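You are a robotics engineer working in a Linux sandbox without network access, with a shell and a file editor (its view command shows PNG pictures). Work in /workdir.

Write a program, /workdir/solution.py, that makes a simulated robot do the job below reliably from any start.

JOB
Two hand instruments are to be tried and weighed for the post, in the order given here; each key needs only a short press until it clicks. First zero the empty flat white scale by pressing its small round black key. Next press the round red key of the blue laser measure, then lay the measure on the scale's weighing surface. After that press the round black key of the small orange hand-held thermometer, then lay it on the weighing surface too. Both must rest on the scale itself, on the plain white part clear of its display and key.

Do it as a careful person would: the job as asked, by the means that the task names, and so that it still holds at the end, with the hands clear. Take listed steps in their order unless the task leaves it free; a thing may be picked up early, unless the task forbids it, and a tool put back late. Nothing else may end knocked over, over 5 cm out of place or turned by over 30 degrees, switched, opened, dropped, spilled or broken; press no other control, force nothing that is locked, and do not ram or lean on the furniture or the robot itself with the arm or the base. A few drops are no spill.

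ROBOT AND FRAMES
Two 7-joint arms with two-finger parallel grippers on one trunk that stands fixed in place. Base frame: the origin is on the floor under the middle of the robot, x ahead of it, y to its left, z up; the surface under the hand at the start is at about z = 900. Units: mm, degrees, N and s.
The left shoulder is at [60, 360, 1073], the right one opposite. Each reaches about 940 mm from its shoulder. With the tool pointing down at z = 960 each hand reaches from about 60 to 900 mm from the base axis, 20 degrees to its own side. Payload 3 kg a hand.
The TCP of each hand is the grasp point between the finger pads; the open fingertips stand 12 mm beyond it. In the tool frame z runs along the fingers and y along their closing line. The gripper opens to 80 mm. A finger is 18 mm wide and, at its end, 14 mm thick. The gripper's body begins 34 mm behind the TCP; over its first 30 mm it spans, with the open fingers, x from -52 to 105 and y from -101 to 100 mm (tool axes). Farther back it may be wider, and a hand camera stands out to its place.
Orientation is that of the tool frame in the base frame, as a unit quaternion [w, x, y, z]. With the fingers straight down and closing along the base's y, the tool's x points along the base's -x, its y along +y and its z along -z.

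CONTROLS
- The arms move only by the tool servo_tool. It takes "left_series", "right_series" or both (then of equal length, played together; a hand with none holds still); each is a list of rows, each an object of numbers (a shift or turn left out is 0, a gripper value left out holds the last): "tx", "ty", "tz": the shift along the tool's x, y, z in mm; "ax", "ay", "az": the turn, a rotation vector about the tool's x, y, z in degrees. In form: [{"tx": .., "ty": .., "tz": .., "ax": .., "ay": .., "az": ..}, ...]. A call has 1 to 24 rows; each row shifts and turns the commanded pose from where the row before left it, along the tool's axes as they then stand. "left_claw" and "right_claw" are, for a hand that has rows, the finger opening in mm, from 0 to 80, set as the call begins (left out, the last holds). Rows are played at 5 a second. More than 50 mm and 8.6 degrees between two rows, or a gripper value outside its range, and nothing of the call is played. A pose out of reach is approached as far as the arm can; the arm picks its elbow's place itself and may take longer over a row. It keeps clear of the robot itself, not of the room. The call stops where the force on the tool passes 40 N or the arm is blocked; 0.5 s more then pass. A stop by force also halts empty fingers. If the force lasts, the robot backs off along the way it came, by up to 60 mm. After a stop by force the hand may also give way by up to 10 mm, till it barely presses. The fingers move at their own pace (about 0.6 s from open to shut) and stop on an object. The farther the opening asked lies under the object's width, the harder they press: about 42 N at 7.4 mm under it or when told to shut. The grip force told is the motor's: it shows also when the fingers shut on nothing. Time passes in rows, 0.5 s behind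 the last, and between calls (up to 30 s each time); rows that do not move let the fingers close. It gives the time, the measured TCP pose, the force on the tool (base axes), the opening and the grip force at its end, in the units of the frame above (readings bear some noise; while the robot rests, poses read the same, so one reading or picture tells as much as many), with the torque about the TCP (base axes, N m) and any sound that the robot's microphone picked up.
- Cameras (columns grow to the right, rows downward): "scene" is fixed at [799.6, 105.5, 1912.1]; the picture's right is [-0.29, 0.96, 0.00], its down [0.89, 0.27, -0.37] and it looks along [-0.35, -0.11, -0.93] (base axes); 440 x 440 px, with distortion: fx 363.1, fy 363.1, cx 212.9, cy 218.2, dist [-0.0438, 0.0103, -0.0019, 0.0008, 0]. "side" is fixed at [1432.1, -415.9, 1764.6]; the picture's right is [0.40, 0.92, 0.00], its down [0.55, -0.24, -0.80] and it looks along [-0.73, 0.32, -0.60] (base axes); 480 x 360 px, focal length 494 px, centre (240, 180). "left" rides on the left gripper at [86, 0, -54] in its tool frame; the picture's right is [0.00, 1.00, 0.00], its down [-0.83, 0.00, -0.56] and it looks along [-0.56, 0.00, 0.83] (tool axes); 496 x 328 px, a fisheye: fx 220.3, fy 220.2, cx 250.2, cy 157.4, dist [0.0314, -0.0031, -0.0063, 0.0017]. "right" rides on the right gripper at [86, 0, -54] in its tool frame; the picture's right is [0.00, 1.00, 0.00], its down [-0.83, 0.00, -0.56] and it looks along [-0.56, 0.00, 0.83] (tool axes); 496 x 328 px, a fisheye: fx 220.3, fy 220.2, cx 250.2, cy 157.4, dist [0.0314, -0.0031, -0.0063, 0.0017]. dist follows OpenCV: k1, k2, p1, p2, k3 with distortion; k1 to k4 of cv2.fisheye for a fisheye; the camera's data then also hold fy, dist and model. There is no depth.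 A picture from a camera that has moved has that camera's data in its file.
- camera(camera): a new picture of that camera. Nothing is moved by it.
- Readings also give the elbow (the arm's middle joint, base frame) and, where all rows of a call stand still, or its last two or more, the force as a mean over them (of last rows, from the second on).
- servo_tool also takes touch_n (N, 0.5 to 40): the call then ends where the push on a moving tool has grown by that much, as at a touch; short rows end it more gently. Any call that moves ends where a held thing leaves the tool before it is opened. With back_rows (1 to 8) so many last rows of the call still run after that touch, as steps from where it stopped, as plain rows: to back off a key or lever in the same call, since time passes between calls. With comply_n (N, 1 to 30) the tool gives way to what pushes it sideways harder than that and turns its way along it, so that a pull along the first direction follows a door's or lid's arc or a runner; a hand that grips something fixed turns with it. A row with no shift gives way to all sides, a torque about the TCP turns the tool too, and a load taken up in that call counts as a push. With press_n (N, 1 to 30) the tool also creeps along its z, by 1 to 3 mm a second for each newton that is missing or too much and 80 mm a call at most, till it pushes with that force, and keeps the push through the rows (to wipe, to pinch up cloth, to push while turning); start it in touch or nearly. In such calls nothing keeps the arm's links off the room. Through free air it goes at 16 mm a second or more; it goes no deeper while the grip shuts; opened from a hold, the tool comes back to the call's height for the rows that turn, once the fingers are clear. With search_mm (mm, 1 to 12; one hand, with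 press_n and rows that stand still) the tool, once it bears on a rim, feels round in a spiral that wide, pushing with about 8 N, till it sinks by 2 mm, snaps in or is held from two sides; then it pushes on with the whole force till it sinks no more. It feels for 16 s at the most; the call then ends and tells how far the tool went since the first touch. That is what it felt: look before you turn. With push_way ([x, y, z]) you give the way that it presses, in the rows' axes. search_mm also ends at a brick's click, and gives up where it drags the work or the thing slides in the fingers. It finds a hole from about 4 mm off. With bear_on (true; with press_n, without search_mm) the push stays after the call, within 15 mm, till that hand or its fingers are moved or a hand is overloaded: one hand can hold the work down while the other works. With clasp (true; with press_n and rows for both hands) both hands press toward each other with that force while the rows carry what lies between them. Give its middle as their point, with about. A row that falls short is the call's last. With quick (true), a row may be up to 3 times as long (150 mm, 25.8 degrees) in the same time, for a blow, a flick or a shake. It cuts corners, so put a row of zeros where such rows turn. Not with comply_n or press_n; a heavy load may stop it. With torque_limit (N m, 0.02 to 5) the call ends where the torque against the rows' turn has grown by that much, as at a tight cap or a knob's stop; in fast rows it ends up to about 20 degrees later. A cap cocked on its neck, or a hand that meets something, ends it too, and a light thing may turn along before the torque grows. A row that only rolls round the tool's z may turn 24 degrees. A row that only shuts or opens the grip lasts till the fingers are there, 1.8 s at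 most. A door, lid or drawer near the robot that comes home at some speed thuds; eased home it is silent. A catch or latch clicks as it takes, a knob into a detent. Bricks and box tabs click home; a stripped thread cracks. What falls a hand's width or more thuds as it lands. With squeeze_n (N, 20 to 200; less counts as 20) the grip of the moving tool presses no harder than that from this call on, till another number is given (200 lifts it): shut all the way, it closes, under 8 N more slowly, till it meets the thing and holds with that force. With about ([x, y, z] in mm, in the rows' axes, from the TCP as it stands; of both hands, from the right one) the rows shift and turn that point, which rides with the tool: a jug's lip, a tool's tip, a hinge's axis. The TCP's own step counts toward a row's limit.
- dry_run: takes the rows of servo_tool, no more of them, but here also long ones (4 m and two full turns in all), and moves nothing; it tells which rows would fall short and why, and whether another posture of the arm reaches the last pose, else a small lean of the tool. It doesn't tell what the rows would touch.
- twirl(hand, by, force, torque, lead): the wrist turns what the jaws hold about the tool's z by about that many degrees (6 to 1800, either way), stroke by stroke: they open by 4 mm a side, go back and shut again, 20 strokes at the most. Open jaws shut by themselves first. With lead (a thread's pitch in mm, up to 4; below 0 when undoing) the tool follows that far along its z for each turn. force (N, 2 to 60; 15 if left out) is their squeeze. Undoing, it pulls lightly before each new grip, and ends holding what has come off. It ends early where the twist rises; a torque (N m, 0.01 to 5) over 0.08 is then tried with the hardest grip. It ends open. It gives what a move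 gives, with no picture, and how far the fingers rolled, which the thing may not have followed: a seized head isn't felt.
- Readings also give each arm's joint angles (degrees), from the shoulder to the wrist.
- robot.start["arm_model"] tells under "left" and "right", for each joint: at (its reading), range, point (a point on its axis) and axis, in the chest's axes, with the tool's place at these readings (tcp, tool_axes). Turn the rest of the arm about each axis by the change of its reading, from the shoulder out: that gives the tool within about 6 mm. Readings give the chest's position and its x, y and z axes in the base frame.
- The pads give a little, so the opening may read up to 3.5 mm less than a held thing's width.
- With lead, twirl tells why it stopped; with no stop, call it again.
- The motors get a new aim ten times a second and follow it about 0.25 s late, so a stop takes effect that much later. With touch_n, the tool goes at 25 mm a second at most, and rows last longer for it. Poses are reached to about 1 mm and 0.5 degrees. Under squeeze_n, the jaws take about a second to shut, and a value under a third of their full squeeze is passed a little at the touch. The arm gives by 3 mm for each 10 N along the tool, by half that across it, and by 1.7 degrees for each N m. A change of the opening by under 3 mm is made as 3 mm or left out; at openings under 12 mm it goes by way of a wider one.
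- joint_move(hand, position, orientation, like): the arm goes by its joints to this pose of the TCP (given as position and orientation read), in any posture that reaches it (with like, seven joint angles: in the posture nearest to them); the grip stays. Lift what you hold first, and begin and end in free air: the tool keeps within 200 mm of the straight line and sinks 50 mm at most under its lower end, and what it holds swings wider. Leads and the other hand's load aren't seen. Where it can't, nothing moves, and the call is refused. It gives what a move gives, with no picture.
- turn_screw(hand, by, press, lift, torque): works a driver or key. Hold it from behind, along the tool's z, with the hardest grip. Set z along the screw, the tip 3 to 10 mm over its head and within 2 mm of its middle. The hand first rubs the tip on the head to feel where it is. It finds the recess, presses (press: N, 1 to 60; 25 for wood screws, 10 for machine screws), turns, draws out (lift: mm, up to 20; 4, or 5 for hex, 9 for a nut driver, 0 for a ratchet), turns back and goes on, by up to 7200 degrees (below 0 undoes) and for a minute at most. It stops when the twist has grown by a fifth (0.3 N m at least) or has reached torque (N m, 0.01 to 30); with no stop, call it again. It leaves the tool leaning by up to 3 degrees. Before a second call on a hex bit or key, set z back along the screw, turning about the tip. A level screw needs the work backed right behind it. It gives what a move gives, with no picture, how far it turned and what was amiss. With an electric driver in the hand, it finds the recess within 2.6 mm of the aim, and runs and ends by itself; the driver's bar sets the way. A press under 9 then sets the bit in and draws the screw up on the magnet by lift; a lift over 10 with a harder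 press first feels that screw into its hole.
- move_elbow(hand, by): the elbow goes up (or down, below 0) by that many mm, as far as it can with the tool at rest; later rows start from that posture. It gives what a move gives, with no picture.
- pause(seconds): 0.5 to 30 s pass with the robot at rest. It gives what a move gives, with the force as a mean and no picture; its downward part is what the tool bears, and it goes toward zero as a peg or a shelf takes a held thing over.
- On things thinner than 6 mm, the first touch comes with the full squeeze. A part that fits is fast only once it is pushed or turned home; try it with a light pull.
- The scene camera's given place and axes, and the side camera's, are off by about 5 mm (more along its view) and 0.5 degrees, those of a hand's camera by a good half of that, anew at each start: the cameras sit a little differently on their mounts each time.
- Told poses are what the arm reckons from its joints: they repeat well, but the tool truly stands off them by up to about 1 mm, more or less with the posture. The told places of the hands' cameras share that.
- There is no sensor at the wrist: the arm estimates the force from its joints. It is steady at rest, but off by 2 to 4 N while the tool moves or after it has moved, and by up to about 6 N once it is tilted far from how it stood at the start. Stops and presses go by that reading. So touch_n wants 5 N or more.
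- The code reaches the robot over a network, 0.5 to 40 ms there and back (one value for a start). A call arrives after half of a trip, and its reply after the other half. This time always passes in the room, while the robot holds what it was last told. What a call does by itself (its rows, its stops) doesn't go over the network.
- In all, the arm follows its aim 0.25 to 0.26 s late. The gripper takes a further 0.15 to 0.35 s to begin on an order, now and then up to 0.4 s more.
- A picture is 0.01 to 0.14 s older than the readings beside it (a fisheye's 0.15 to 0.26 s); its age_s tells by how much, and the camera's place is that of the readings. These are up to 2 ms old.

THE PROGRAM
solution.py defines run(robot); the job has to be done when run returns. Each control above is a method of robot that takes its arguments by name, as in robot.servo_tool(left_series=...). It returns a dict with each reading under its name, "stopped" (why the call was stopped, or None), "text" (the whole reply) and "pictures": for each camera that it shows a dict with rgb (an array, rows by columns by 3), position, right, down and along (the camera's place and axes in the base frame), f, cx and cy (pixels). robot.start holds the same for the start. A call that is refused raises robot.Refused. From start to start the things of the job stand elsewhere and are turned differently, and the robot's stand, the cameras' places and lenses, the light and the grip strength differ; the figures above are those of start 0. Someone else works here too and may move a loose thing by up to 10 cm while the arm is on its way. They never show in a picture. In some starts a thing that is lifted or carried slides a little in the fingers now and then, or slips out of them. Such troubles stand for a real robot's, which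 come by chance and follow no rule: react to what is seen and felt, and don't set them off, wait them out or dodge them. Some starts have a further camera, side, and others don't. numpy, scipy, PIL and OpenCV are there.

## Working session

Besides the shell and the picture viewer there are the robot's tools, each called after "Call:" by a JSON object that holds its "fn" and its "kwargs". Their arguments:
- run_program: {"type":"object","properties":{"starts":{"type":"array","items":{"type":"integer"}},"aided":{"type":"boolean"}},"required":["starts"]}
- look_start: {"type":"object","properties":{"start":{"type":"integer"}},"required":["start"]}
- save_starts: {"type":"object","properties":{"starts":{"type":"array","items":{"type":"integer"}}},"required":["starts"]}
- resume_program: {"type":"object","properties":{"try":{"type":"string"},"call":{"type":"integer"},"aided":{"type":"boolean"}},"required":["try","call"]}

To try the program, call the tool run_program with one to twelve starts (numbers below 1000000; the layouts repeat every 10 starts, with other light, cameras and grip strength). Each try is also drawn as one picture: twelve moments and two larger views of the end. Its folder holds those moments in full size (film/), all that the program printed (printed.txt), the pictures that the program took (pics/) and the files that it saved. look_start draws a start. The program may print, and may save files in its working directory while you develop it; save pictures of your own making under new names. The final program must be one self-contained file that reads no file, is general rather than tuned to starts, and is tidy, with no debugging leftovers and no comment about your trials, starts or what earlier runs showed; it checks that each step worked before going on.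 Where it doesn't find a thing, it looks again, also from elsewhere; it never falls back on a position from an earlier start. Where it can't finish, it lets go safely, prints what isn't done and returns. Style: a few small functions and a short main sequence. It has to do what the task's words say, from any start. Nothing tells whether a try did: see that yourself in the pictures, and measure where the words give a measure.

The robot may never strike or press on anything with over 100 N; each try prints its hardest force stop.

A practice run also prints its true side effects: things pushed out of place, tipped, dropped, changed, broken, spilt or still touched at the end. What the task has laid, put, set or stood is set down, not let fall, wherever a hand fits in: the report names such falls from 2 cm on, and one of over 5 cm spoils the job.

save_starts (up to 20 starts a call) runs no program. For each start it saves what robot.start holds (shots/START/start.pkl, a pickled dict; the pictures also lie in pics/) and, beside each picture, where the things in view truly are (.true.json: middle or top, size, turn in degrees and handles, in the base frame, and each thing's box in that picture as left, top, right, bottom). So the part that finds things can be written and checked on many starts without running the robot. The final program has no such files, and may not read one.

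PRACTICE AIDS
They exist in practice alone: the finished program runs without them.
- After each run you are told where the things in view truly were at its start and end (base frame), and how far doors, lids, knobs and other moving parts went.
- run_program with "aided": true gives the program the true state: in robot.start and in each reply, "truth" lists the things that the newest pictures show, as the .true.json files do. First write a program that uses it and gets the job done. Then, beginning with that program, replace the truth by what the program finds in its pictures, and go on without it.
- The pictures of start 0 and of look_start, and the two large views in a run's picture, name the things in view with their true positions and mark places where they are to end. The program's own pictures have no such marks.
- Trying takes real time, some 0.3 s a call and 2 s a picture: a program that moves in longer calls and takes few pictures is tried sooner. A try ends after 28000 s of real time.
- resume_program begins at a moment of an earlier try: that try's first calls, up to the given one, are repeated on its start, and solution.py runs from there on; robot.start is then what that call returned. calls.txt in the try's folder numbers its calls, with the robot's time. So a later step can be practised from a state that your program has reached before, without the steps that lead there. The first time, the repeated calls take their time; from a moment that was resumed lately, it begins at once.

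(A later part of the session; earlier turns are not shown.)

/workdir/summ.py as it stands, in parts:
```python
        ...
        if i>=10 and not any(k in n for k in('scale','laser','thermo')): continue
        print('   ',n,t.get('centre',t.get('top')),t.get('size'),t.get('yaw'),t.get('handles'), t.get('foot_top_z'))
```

```bash
cd /workdir; ls runs/002_start0 runs/002_start0/pics | head -40; cat > pr.py <<'E'
import sys,re
for l in open(sys.argv[1]):
    if l.startswith('== look'): continue
    if not l.startswith('=='): print(l[:300].rstrip()); continue
    parts=l.rstrip().split(' | ')
    h=sys.argv[2]
    keep=[p for p in parts if not re.match(r'(left|right)_|chest|(left|right) joints',p) or re.match(h+r'_(position|ft_force|opening|gripper_force)',p)]
    print(' | '.join(keep).replace(h+'_',''))
E
python3 pr.py runs/002_start0/printed.txt right | head -24; python3 pr.py runs/002_start0/printed.txt left | tail -16; head -c 1500 runs/002_start0/calls.txt
```

```text
runs/002_start0:
calls.txt
film
film.png
log.pkl
pics
printed.txt
solution.py

runs/002_start0/pics:
000_left.json
000_left.png
000_right.json
000_right.png
000_scene.json
000_scene.png
000_side.json
000_side.png
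002_right.json
002_right.png
004_right.json
004_right.png
006_right.json
006_right.png
009_right.json
009_right.png
012_right.json
012_right.png
014_right.json
014_right.png
016_right.json
016_right.png
019_right.json
019_right.png
021_right.json
021_right.png
024_right.json
024_right.png
027_right.json
027_right.png
[{'name': 'grout scale tare button', 'centre': [524.0, -105.0, 919.0], 'handles': [[524.0, -105.0, 921.0]], 'moves': 'slides', 'axis': [0.0, 0.0, -1.0], 'now': -0.0, 'shut_open': [0.0, 2.0]}, {'name': 'laser measure key', 'centre': [556.0, -342.0, 932.0], 'handles': [[556.0, -342.0, 934.0]], 'moves'
==  ['scene', 'right', 'left', 'side'] time_s: 0.0 | position: [500.7, -217.6, 1216.0] | ft_force: [0.0, 0.0, 0.0] | opening: 80.0 | gripper_force: 0.0
== above [] time_s: 1.5 | position: [523.7, -105.3, 1051.0] | ft_force: [-1.6, 0.0, 2.3] | opening: 0.0 | gripper_force: 32.8
== hover [] time_s: 2.5 | position: [524.2, -104.9, 980.5] | ft_force: [-1.2, 0.1, 2.1] | opening: 0.0 | gripper_force: 32.6
== near [] time_s: 3.3 | position: [524.0, -104.0, 941.0] | ft_force: [-0.1, 1.3, 1.9] | opening: 0.0 | gripper_force: 32.6
== press [] time_s: 7.5 | position: [523.9, -105.4, 950.4] | ft_force: [-0.9, 0.8, -0.4] | opening: 0.0 | gripper_force: 32.8 | a touch in row 14; it went on from row 17 | heard: click
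==  [] time_s: 8.4 | position: [523.9, -106.2, 1030.5] | ft_force: [-0.3, 0.8, 0.7] | opening: 0.0 | gripper_force: 32.8
== above [] time_s: 10.2 | position: [556.5, -341.5, 1063.7] | ft_force: [-0.9, 1.6, 1.0] | opening: 0.0 | gripper_force: 32.5
== hover [] time_s: 11.1 | position: [555.7, -342.3, 994.2] | ft_force: [-0.4, -0.1, 1.1] | opening: 0.0 | gripper_force: 32.6
== near [] time_s: 12.0 | position: [556.5, -342.0, 954.0] | ft_force: [-0.4, 0.4, 0.8] | opening: 0.0 | gripper_force: 33.0
== press [] time_s: 16.5 | position: [556.1, -341.5, 963.1] | ft_force: [-0.7, 0.6, -0.7] | opening: 0.0 | gripper_force: 32.7 | a touch in row 15; it went on from row 17 | heard: click
== pregrip [] time_s: 17.7 | position: [567.3, -335.9, 989.3] | ft_force: [-0.3, 0.3, 1.4] | opening: 67.9 | gripper_force: 0.1
== pregrip2 [] time_s: 18.5 | position: [566.4, -335.8, 947.2] | ft_force: [-1.9, -0.1, 3.5] | opening: 67.9 | gripper_force: 0.1
== down [] time_s: 20.6 | position: [567.7, -335.8, 918.0] | ft_force: [-1.9, 0.8, 2.2] | opening: 67.9 | gripper_force: 0.0
== grip [] time_s: 22.1 | position: [567.5, -336.8, 918.4] | ft_force: [-1.3, 0.7, 3.7] | opening: 49.9 | gripper_force: 42.2
== lift [] time_s: 23.5 | position: [566.4, -336.0, 950.0] | ft_force: [-0.1, -0.1, 0.2] | opening: 49.9 | gripper_force: 42.1
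== carry [] time_s: 26.8 | position: [629.1, -91.5, 949.0] | ft_force: [-2.1, 0.7, -1.2] | opening: 49.9 | gripper_force: 41.8
== lower [] time_s: 29.7 | position: [628.8, -91.9, 936.2] | ft_force: [-1.4, -0.3, 0.9] | opening: 49.9 | gripper_force: 41.9 | stopped in row 12 (right hand): the force on the tool changed by as much as was asked; the commanded pose
== open [] time_s: 31.6 | position: [628.7, -91.9, 936.3] | ft_force: [-1.0, -0.3, 0.6] | opening: 60.1 | gripper_force: 0.0
== up [] time_s: 33.0 | position: [628.1, -92.5, 996.4] | ft_force: [-1.0, -1.2, -0.4] | opening: 60.1 | gripper_force: 0.1
== up [] time_s: 34.1 | position: [629.1, -91.6, 1096.1] | ft_force: [-0.1, 1.1, 0.2] | opening: 60.1 | gripper_force: 0.0
== away [] time_s: 35.6 | position: [550.5, -279.5, 1149.9] | ft_force: [-0.2, 2.0, 0.1] | opening: 60.1 | gripper_force: 0.0
== above [] time_s: 37.4 | position: [550.6, -279.9, 1150.2] | ft_force: [-0.2, 0.7, 0.4] | opening: 60.1 | gripper_force: 0.1
== hover [] time_s: 38.3 | position: [550.6, -280.0, 1150.6] | ft_force: [-0.1, 0.7, 0.7] | opening: 60.1 | gripper_force: 0.1
== away [] time_s: 35.6 | position: [568.6, 215.3, 1165.9] | ft_force: [1.7, 0.5, 3.0] | opening: 80.0 | gripper_force: 0.0
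== above [] time_s: 37.4 | position: [587.5, 372.2, 1068.4] | ft_force: [-1.0, -2.3, 1.2] | opening: 0.0 | gripper_force: 32.3
== hover [] time_s: 38.3 | position: [586.7, 372.3, 997.6] | ft_force: [1.3, 0.7, 0.5] | opening: 0.0 | gripper_force: 32.4
== near [] time_s: 39.2 | position: [596.1, 376.1, 958.2] | ft_force: [0.7, -0.8, 0.1] | opening: 0.0 | gripper_force: 32.7
== press [] time_s: 43.9 | position: [596.0, 376.2, 964.9] | ft_force: [0.9, 1.9, -1.0] | opening: 0.0 | gripper_force: 32.7 | a touch in row 16; it went on from row 17
== pregrip [] time_s: 44.9 | position: [652.0, 393.2, 992.6] | ft_force: [1.2, 0.0, 1.0] | opening: 63.2 | gripper_force: 0.1
== pregrip2 [] time_s: 45.8 | position: [652.1, 392.4, 951.6] | ft_force: [0.3, -0.1, 1.0] | opening: 63.2 | gripper_force: 0.1
== down [] time_s: 48.1 | position: [651.6, 393.4, 918.7] | ft_force: [0.1, 0.5, 1.1] | opening: 63.2 | gripper_force: 0.0
== grip [] time_s: 50.1 | position: [652.5, 393.2, 917.6] | ft_force: [0.3, 1.7, 2.6] | opening: 45.0 | gripper_force: 42.4
== lift [] time_s: 51.5 | position: [651.2, 393.3, 950.2] | ft_force: [1.3, 2.8, -2.0] | opening: 45.0 | gripper_force: 42.2
== carry [] time_s: 56.2 | position: [627.4, -7.5, 949.5] | ft_force: [0.5, 0.5, -0.1] | opening: 45.0 | gripper_force: 42.1
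== lower [] time_s: 59.4 | position: [628.3, -8.1, 935.8] | ft_force: [-0.1, 0.9, 4.0] | opening: 45.0 | gripper_force: 42.4 | stopped in row 13 (left hand): the force on the tool changed by as much as was asked; the commanded p
== open [] time_s: 61.3 | position: [627.5, -8.6, 935.5] | ft_force: [0.3, -0.2, 1.1] | opening: 55.2 | gripper_force: 0.2
== up [] time_s: 62.9 | position: [628.5, -7.6, 996.6] | ft_force: [0.0, 1.5, 1.3] | opening: 55.2 | gripper_force: 0.1
== up [] time_s: 64.0 | position: [628.6, -7.4, 1095.0] | ft_force: [2.0, 0.5, 0.4] | opening: 55.2 | gripper_force: 0.2
== away [] time_s: 66.0 | position: [549.3, 280.2, 1148.7] | ft_force: [1.0, -0.6, 0.4] | opening: 55.2 | gripper_force: 0.1
1 1.5 s servo_tool
2 1.6 s camera
3 2.5 s servo_tool
4 2.5 s camera
5 3.3 s servo_tool
6 3.4 s camera
7 7.5 s servo_tool
8 7.5 s camera
9 8.4 s servo_tool
10 10.2 s servo_tool
11 10.2 s camera
12 11.1 s servo_tool
13 11.2 s camera
14 12.0 s servo_tool
15 12.0 s camera
16 16.5 s servo_tool
17 16.5 s camera
18 17.7 s servo_tool
19 17.7 s camera
20 18.5 s servo_tool
21 20.6 s servo_tool
22 20.6 s camera
23 22.1 s servo_tool
24 22.2 s camera
25 23.5 s servo_tool
26 23.5 s camera
27 26.8 s servo_tool
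28 26.8 s camera
29 29.7 s servo_tool
30 29.7 s camera
31 31.6 s servo_tool
32 33.0 s servo_tool
33 33.0 s camera
34 34.1 s servo_tool
35 34.1 s camera
36 35.6 s servo_tool
37 37.4 s servo_tool
38 37.4 s camera
39 38.3 s servo_tool
40 38.3 s camera
41 39.2 s servo_tool
42 39.2 s camera
43 43.9 s servo_tool
44 43.9 s camera
45 44.9 s servo_tool
46 44.9 s camera
47 45.8 s servo_tool
48 48.1 s servo_tool
49 48.1 s camera
50 50.1 s servo_tool
51 50.1 s camera
52 51.5 s servo_tool
53 51.5 s camera
54 56.2 s servo_tool
55 56.2 s camera
56 59.4 s servo_tool
57 59.4 s camera
58 61.3 s servo_tool
59 62.9 s servo_tool
60 62.9 s camera
61 64.0 s servo_tool
62 64.0 s camera
63 66.0 s servo_tool
```

View /workdir/runs/002_start0/film.png

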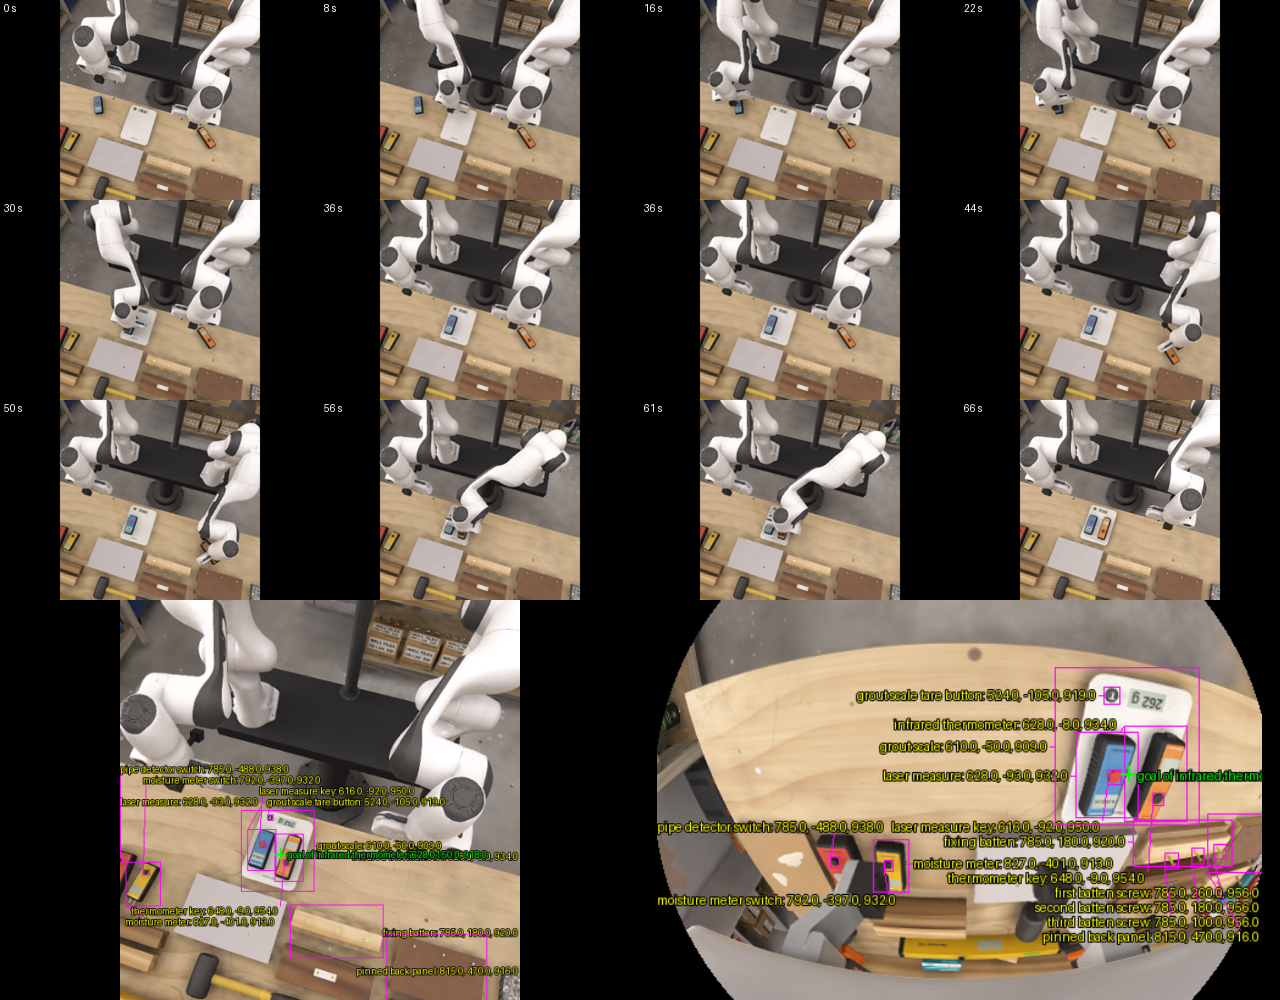

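```bash
cd /workdir; cat > showlog.py <<'E'
import pickle,sys,cv2,numpy as np
L=pickle.load(open(sys.argv[1],'rb'))
ims=[]
for tag,h,p,t,q in L:
    im=p['rgb'][:,:,::-1].copy(); cv2.putText(im,tag,(5,15),0,0.5,(0,255,0),1); ims.append(im)
    k=[n for n in ('laser measure','infrared thermometer') if n in t]
    print(tag,[(t[n]['centre'],t[n]['yaw']) for n in k])
while len(ims)%4: ims.append(ims[0]*0)
rows=[np.hstack(ims[i:i+4]) for i in range(0,len(ims),4)]
cv2.imwrite('v/log1.png',np.vstack(rows[:3])); cv2.imwrite('v/log2.png',np.vstack(rows[3:]))
E
python3 showlog.py runs/002_start0/log.pkl; grep -h "stopped in" runs/002_start0/printed.txt | head -1 | cut -c 700-
```

```text
grout scale tare button 130 [([567.0, -336.0, 914.0], -61.0), ([573.0, 358.0, 916.0], 137.0)]
grout scale tare button 60 [([567.0, -336.0, 914.0], -61.0), ([573.0, 358.0, 916.0], 137.0)]
grout scale tare button 20 [([567.0, -336.0, 914.0], -61.0), ([573.0, 358.0, 916.0], 137.0)]
grout scale tare button after [([567.0, -336.0, 914.0], -61.0), ([573.0, 358.0, 916.0], 137.0)]
laser measure key 130 [([567.0, -336.0, 914.0], -61.0), ([573.0, 358.0, 916.0], 137.0)]
laser measure key 60 [([567.0, -336.0, 914.0], -61.0), ([573.0, 358.0, 916.0], 137.0)]
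laser measure key 20 [([567.0, -336.0, 914.0], -61.0), ([573.0, 358.0, 916.0], 137.0)]
laser measure key after [([567.0, -336.0, 914.0], -61.0), ([573.0, 358.0, 916.0], 137.0)]
laser measure pregrip [([567.0, -336.0, 914.0], -61.0), ([573.0, 358.0, 916.0], 137.0)]
laser measure around [([567.0, -336.0, 914.0], -61.0), ([573.0, 358.0, 916.0], 137.0)]
laser measure gripped [([567.0, -338.0, 915.0], -61.0), ([573.0, 358.0, 916.0], 137.0)]
laser measure lifted [([566.0, -337.0, 946.0], -61.0), ([573.0, 358.0, 916.0], 137.0)]
laser measure over [([629.0, -92.0, 946.0], -90.0), ([573.0, 358.0, 916.0], 137.0)]
laser measure down [([628.0, -92.0, 933.0], -90.0), ([573.0, 358.0, 916.0], 137.0)]
laser measure left [([628.0, -93.0, 932.0], -90.0), ([573.0, 358.0, 916.0], 137.0)]
laser measure left high [([628.0, -93.0, 932.0], -90.0), ([573.0, 358.0, 916.0], 137.0)]
thermometer key 130 [([628.0, -93.0, 932.0], -90.0), ([573.0, 358.0, 916.0], 137.0)]
thermometer key 60 [([628.0, -93.0, 932.0], -90.0), ([582.0, 362.0, 917.0], 137.0)]
thermometer key 20 [([628.0, -93.0, 932.0], -90.0), ([652.0, 394.0, 916.0], 137.0)]
thermometer key after [([628.0, -93.0, 932.0], -90.0), ([652.0, 393.0, 916.0], 137.0)]
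infrared thermometer pregrip [([628.0, -93.0, 932.0], -90.0), ([652.0, 393.0, 916.0], 137.0)]
infrared thermometer around [([628.0, -93.0, 932.0], -90.0), ([652.0, 393.0, 916.0], 137.0)]
infrared thermometer gripped [([628.0, -93.0, 932.0], -90.0), ([652.0, 393.0, 917.0], 137.0)]
infrared thermometer lifted [([628.0, -93.0, 932.0], -90.0), ([651.0, 393.0, 949.0], 137.0)]
infrared thermometer over [([628.0, -93.0, 932.0], -90.0), ([628.0, -7.0, 948.0], 89.0)]
infrared thermometer down [([628.0, -93.0, 932.0], -90.0), ([628.0, -8.0, 935.0], 89.0)]
infrared thermometer left [([628.0, -93.0, 932.0], -90.0), ([628.0, -8.0, 934.0], 89.0)]
infrared thermometer left high [([628.0, -93.0, 932.0], -90.0), ([628.0, -8.0, 934.0], 89.0)]
] | chest position: [0.1, 0.1, 1073.1] | chest axes: [[1.0, 0.0, 0.0], [0.0, 1.0, 0.0], [0.0, 0.0, 1.0]] | stopped in row 12 (right hand): the force on the tool changed by as much as was asked; the commanded pose 
```

View /workdir/v/log1.png

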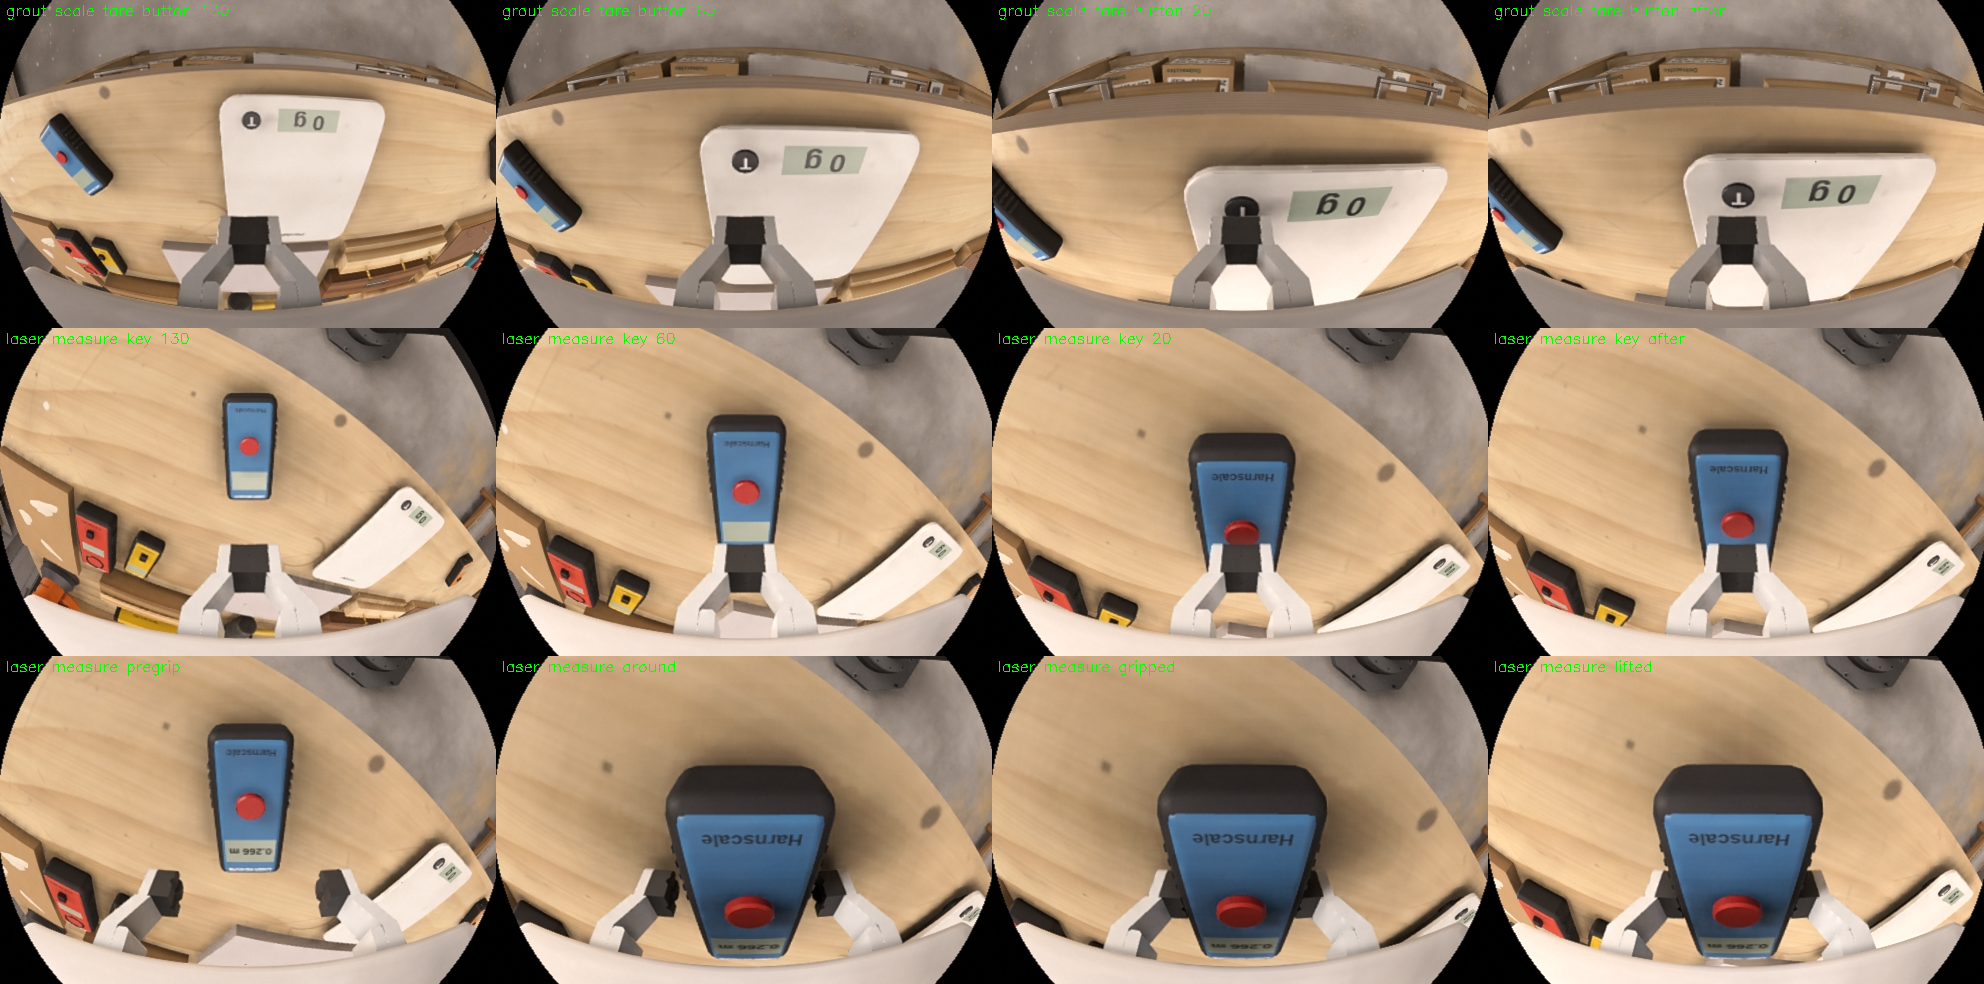

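View /workdir/v/log2.png

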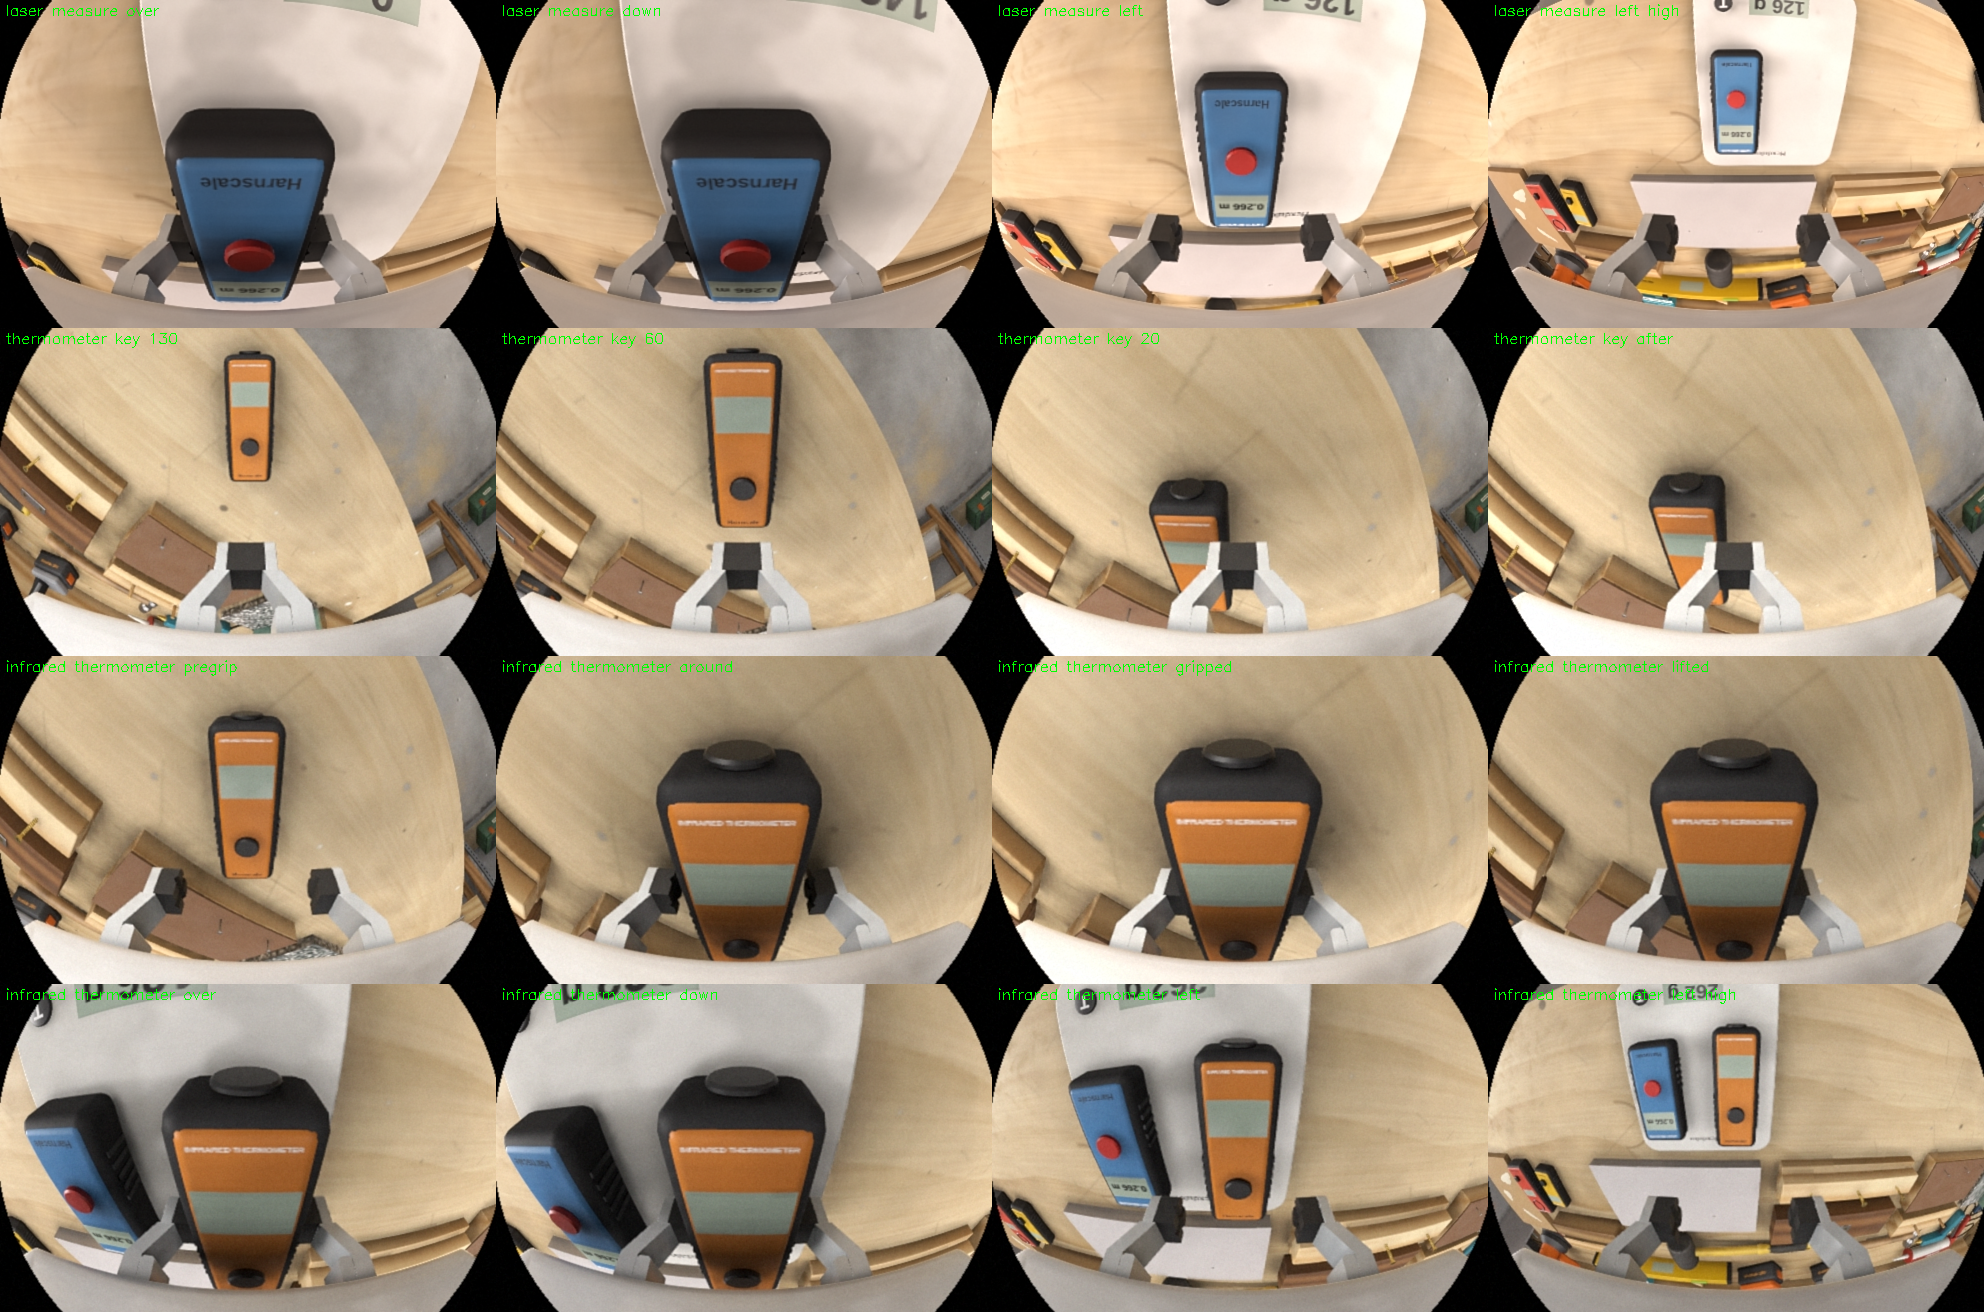

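```bash
cd /workdir; cat > geo.py <<'E'
import numpy as np, cv2, pickle, json, glob
def project(cam, P):
    d=np.asarray(P,float)-cam['position']
    x,y,z=d@cam['right'],d@cam['down'],d@cam['along']
    k=cam.get('dist',np.zeros(5)); 
    if cam.get('model')=='fisheye':
        r=np.hypot(x,y)+1e-9; t=np.arctan2(r,z)
        s=t*(1+k[0]*t**2+k[1]*t**4+k[2]*t**6+k[3]*t**8)/r
        u,v=x*s,y*s
    else:
        x,y=x/z,y/z; r2=x*x+y*y; s=1+k[0]*r2+k[1]*r2**2+k[4]*r2**3
        u=x*s+2*k[2]*x*y+k[3]*(r2+2*x*x); v=y*s+k[2]*(r2+2*y*y)+2*k[3]*x*y
    return np.stack([cam['cx']+cam['f']*u,cam['cy']+cam.get('fy',cam['f'])*v],-1)
def rect(cam,c,yaw,z,hx,hy,mm):
    a,b=np.meshgrid(np.arange(-hx,hx+1e-6,mm),np.arange(hy,-hy-1e-6,-mm))
    t=np.radians(yaw)
    P=np.stack([c[0]+a*np.cos(t)-b*np.sin(t),c[1]+a*np.sin(t)+b*np.cos(t),a*0+z],-1)
    uv=project(cam,P).astype(np.float32)
    return cv2.remap(cam['rgb'],uv[...,0],uv[...,1],cv2.INTER_CUBIC)
def shot(i):
    s=pickle.load(open(f'shots/{i}/start.pkl','rb')); th={}
    for f in glob.glob(f'shots/{i}/pics/*.true.json'):
        for t in json.load(open(f))['things']: th[t['name']]=t
    return s,th
E
python3 - <<'E'
import sys; sys.path.insert(0,'/workdir')
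from geo import *
import os; os.chdir('/workdir')
L=pickle.load(open('runs/002_start0/log.pkl','rb'))
D={l[0]:l for l in L}
def grid(im,hx,hy,mm):
    im=im[:,:,::-1].copy()
    for a in range(-hx//10*10,hx+1,10):
        x=int((a+hx)/mm); cv2.line(im,(x,0),(x,8),(0,255,0)); cv2.putText(im,str(a),(x-8,20),0,0.35,(0,255,0))
    for b in range(-hy//10*10,hy+1,10):
        y=int((hy-b)/mm); cv2.line(im,(0,y),(8,y),(0,255,0)); cv2.putText(im,str(b),(10,y+4),0,0.35,(0,255,0))
    return im
out=[]
for tag,n in (('laser measure pregrip','laser measure'),('laser measure left','laser measure'),('infrared thermometer pregrip','infrared thermometer'),('infrared thermometer left','infrared thermometer')):
    _,h,p,t,q=D[tag]; T=t[n]
    out.append(grid(rect(p,T['centre'],T['yaw'],T['foot_top_z'][1],40,80,0.2),40,80,0.2))
cv2.imwrite('v/m1.png',np.hstack(out))
out=[]
for tag in ('grout scale tare button 130','laser measure left high'):
    _,h,p,t,q=D[tag]; T=t['grout scale']
    out.append(grid(rect(p,T['centre'],T['yaw'],918,100,130,0.3),100,130,0.3))
cv2.imwrite('v/m2.png',np.hstack(out))
E
```

```text
(no output)
```

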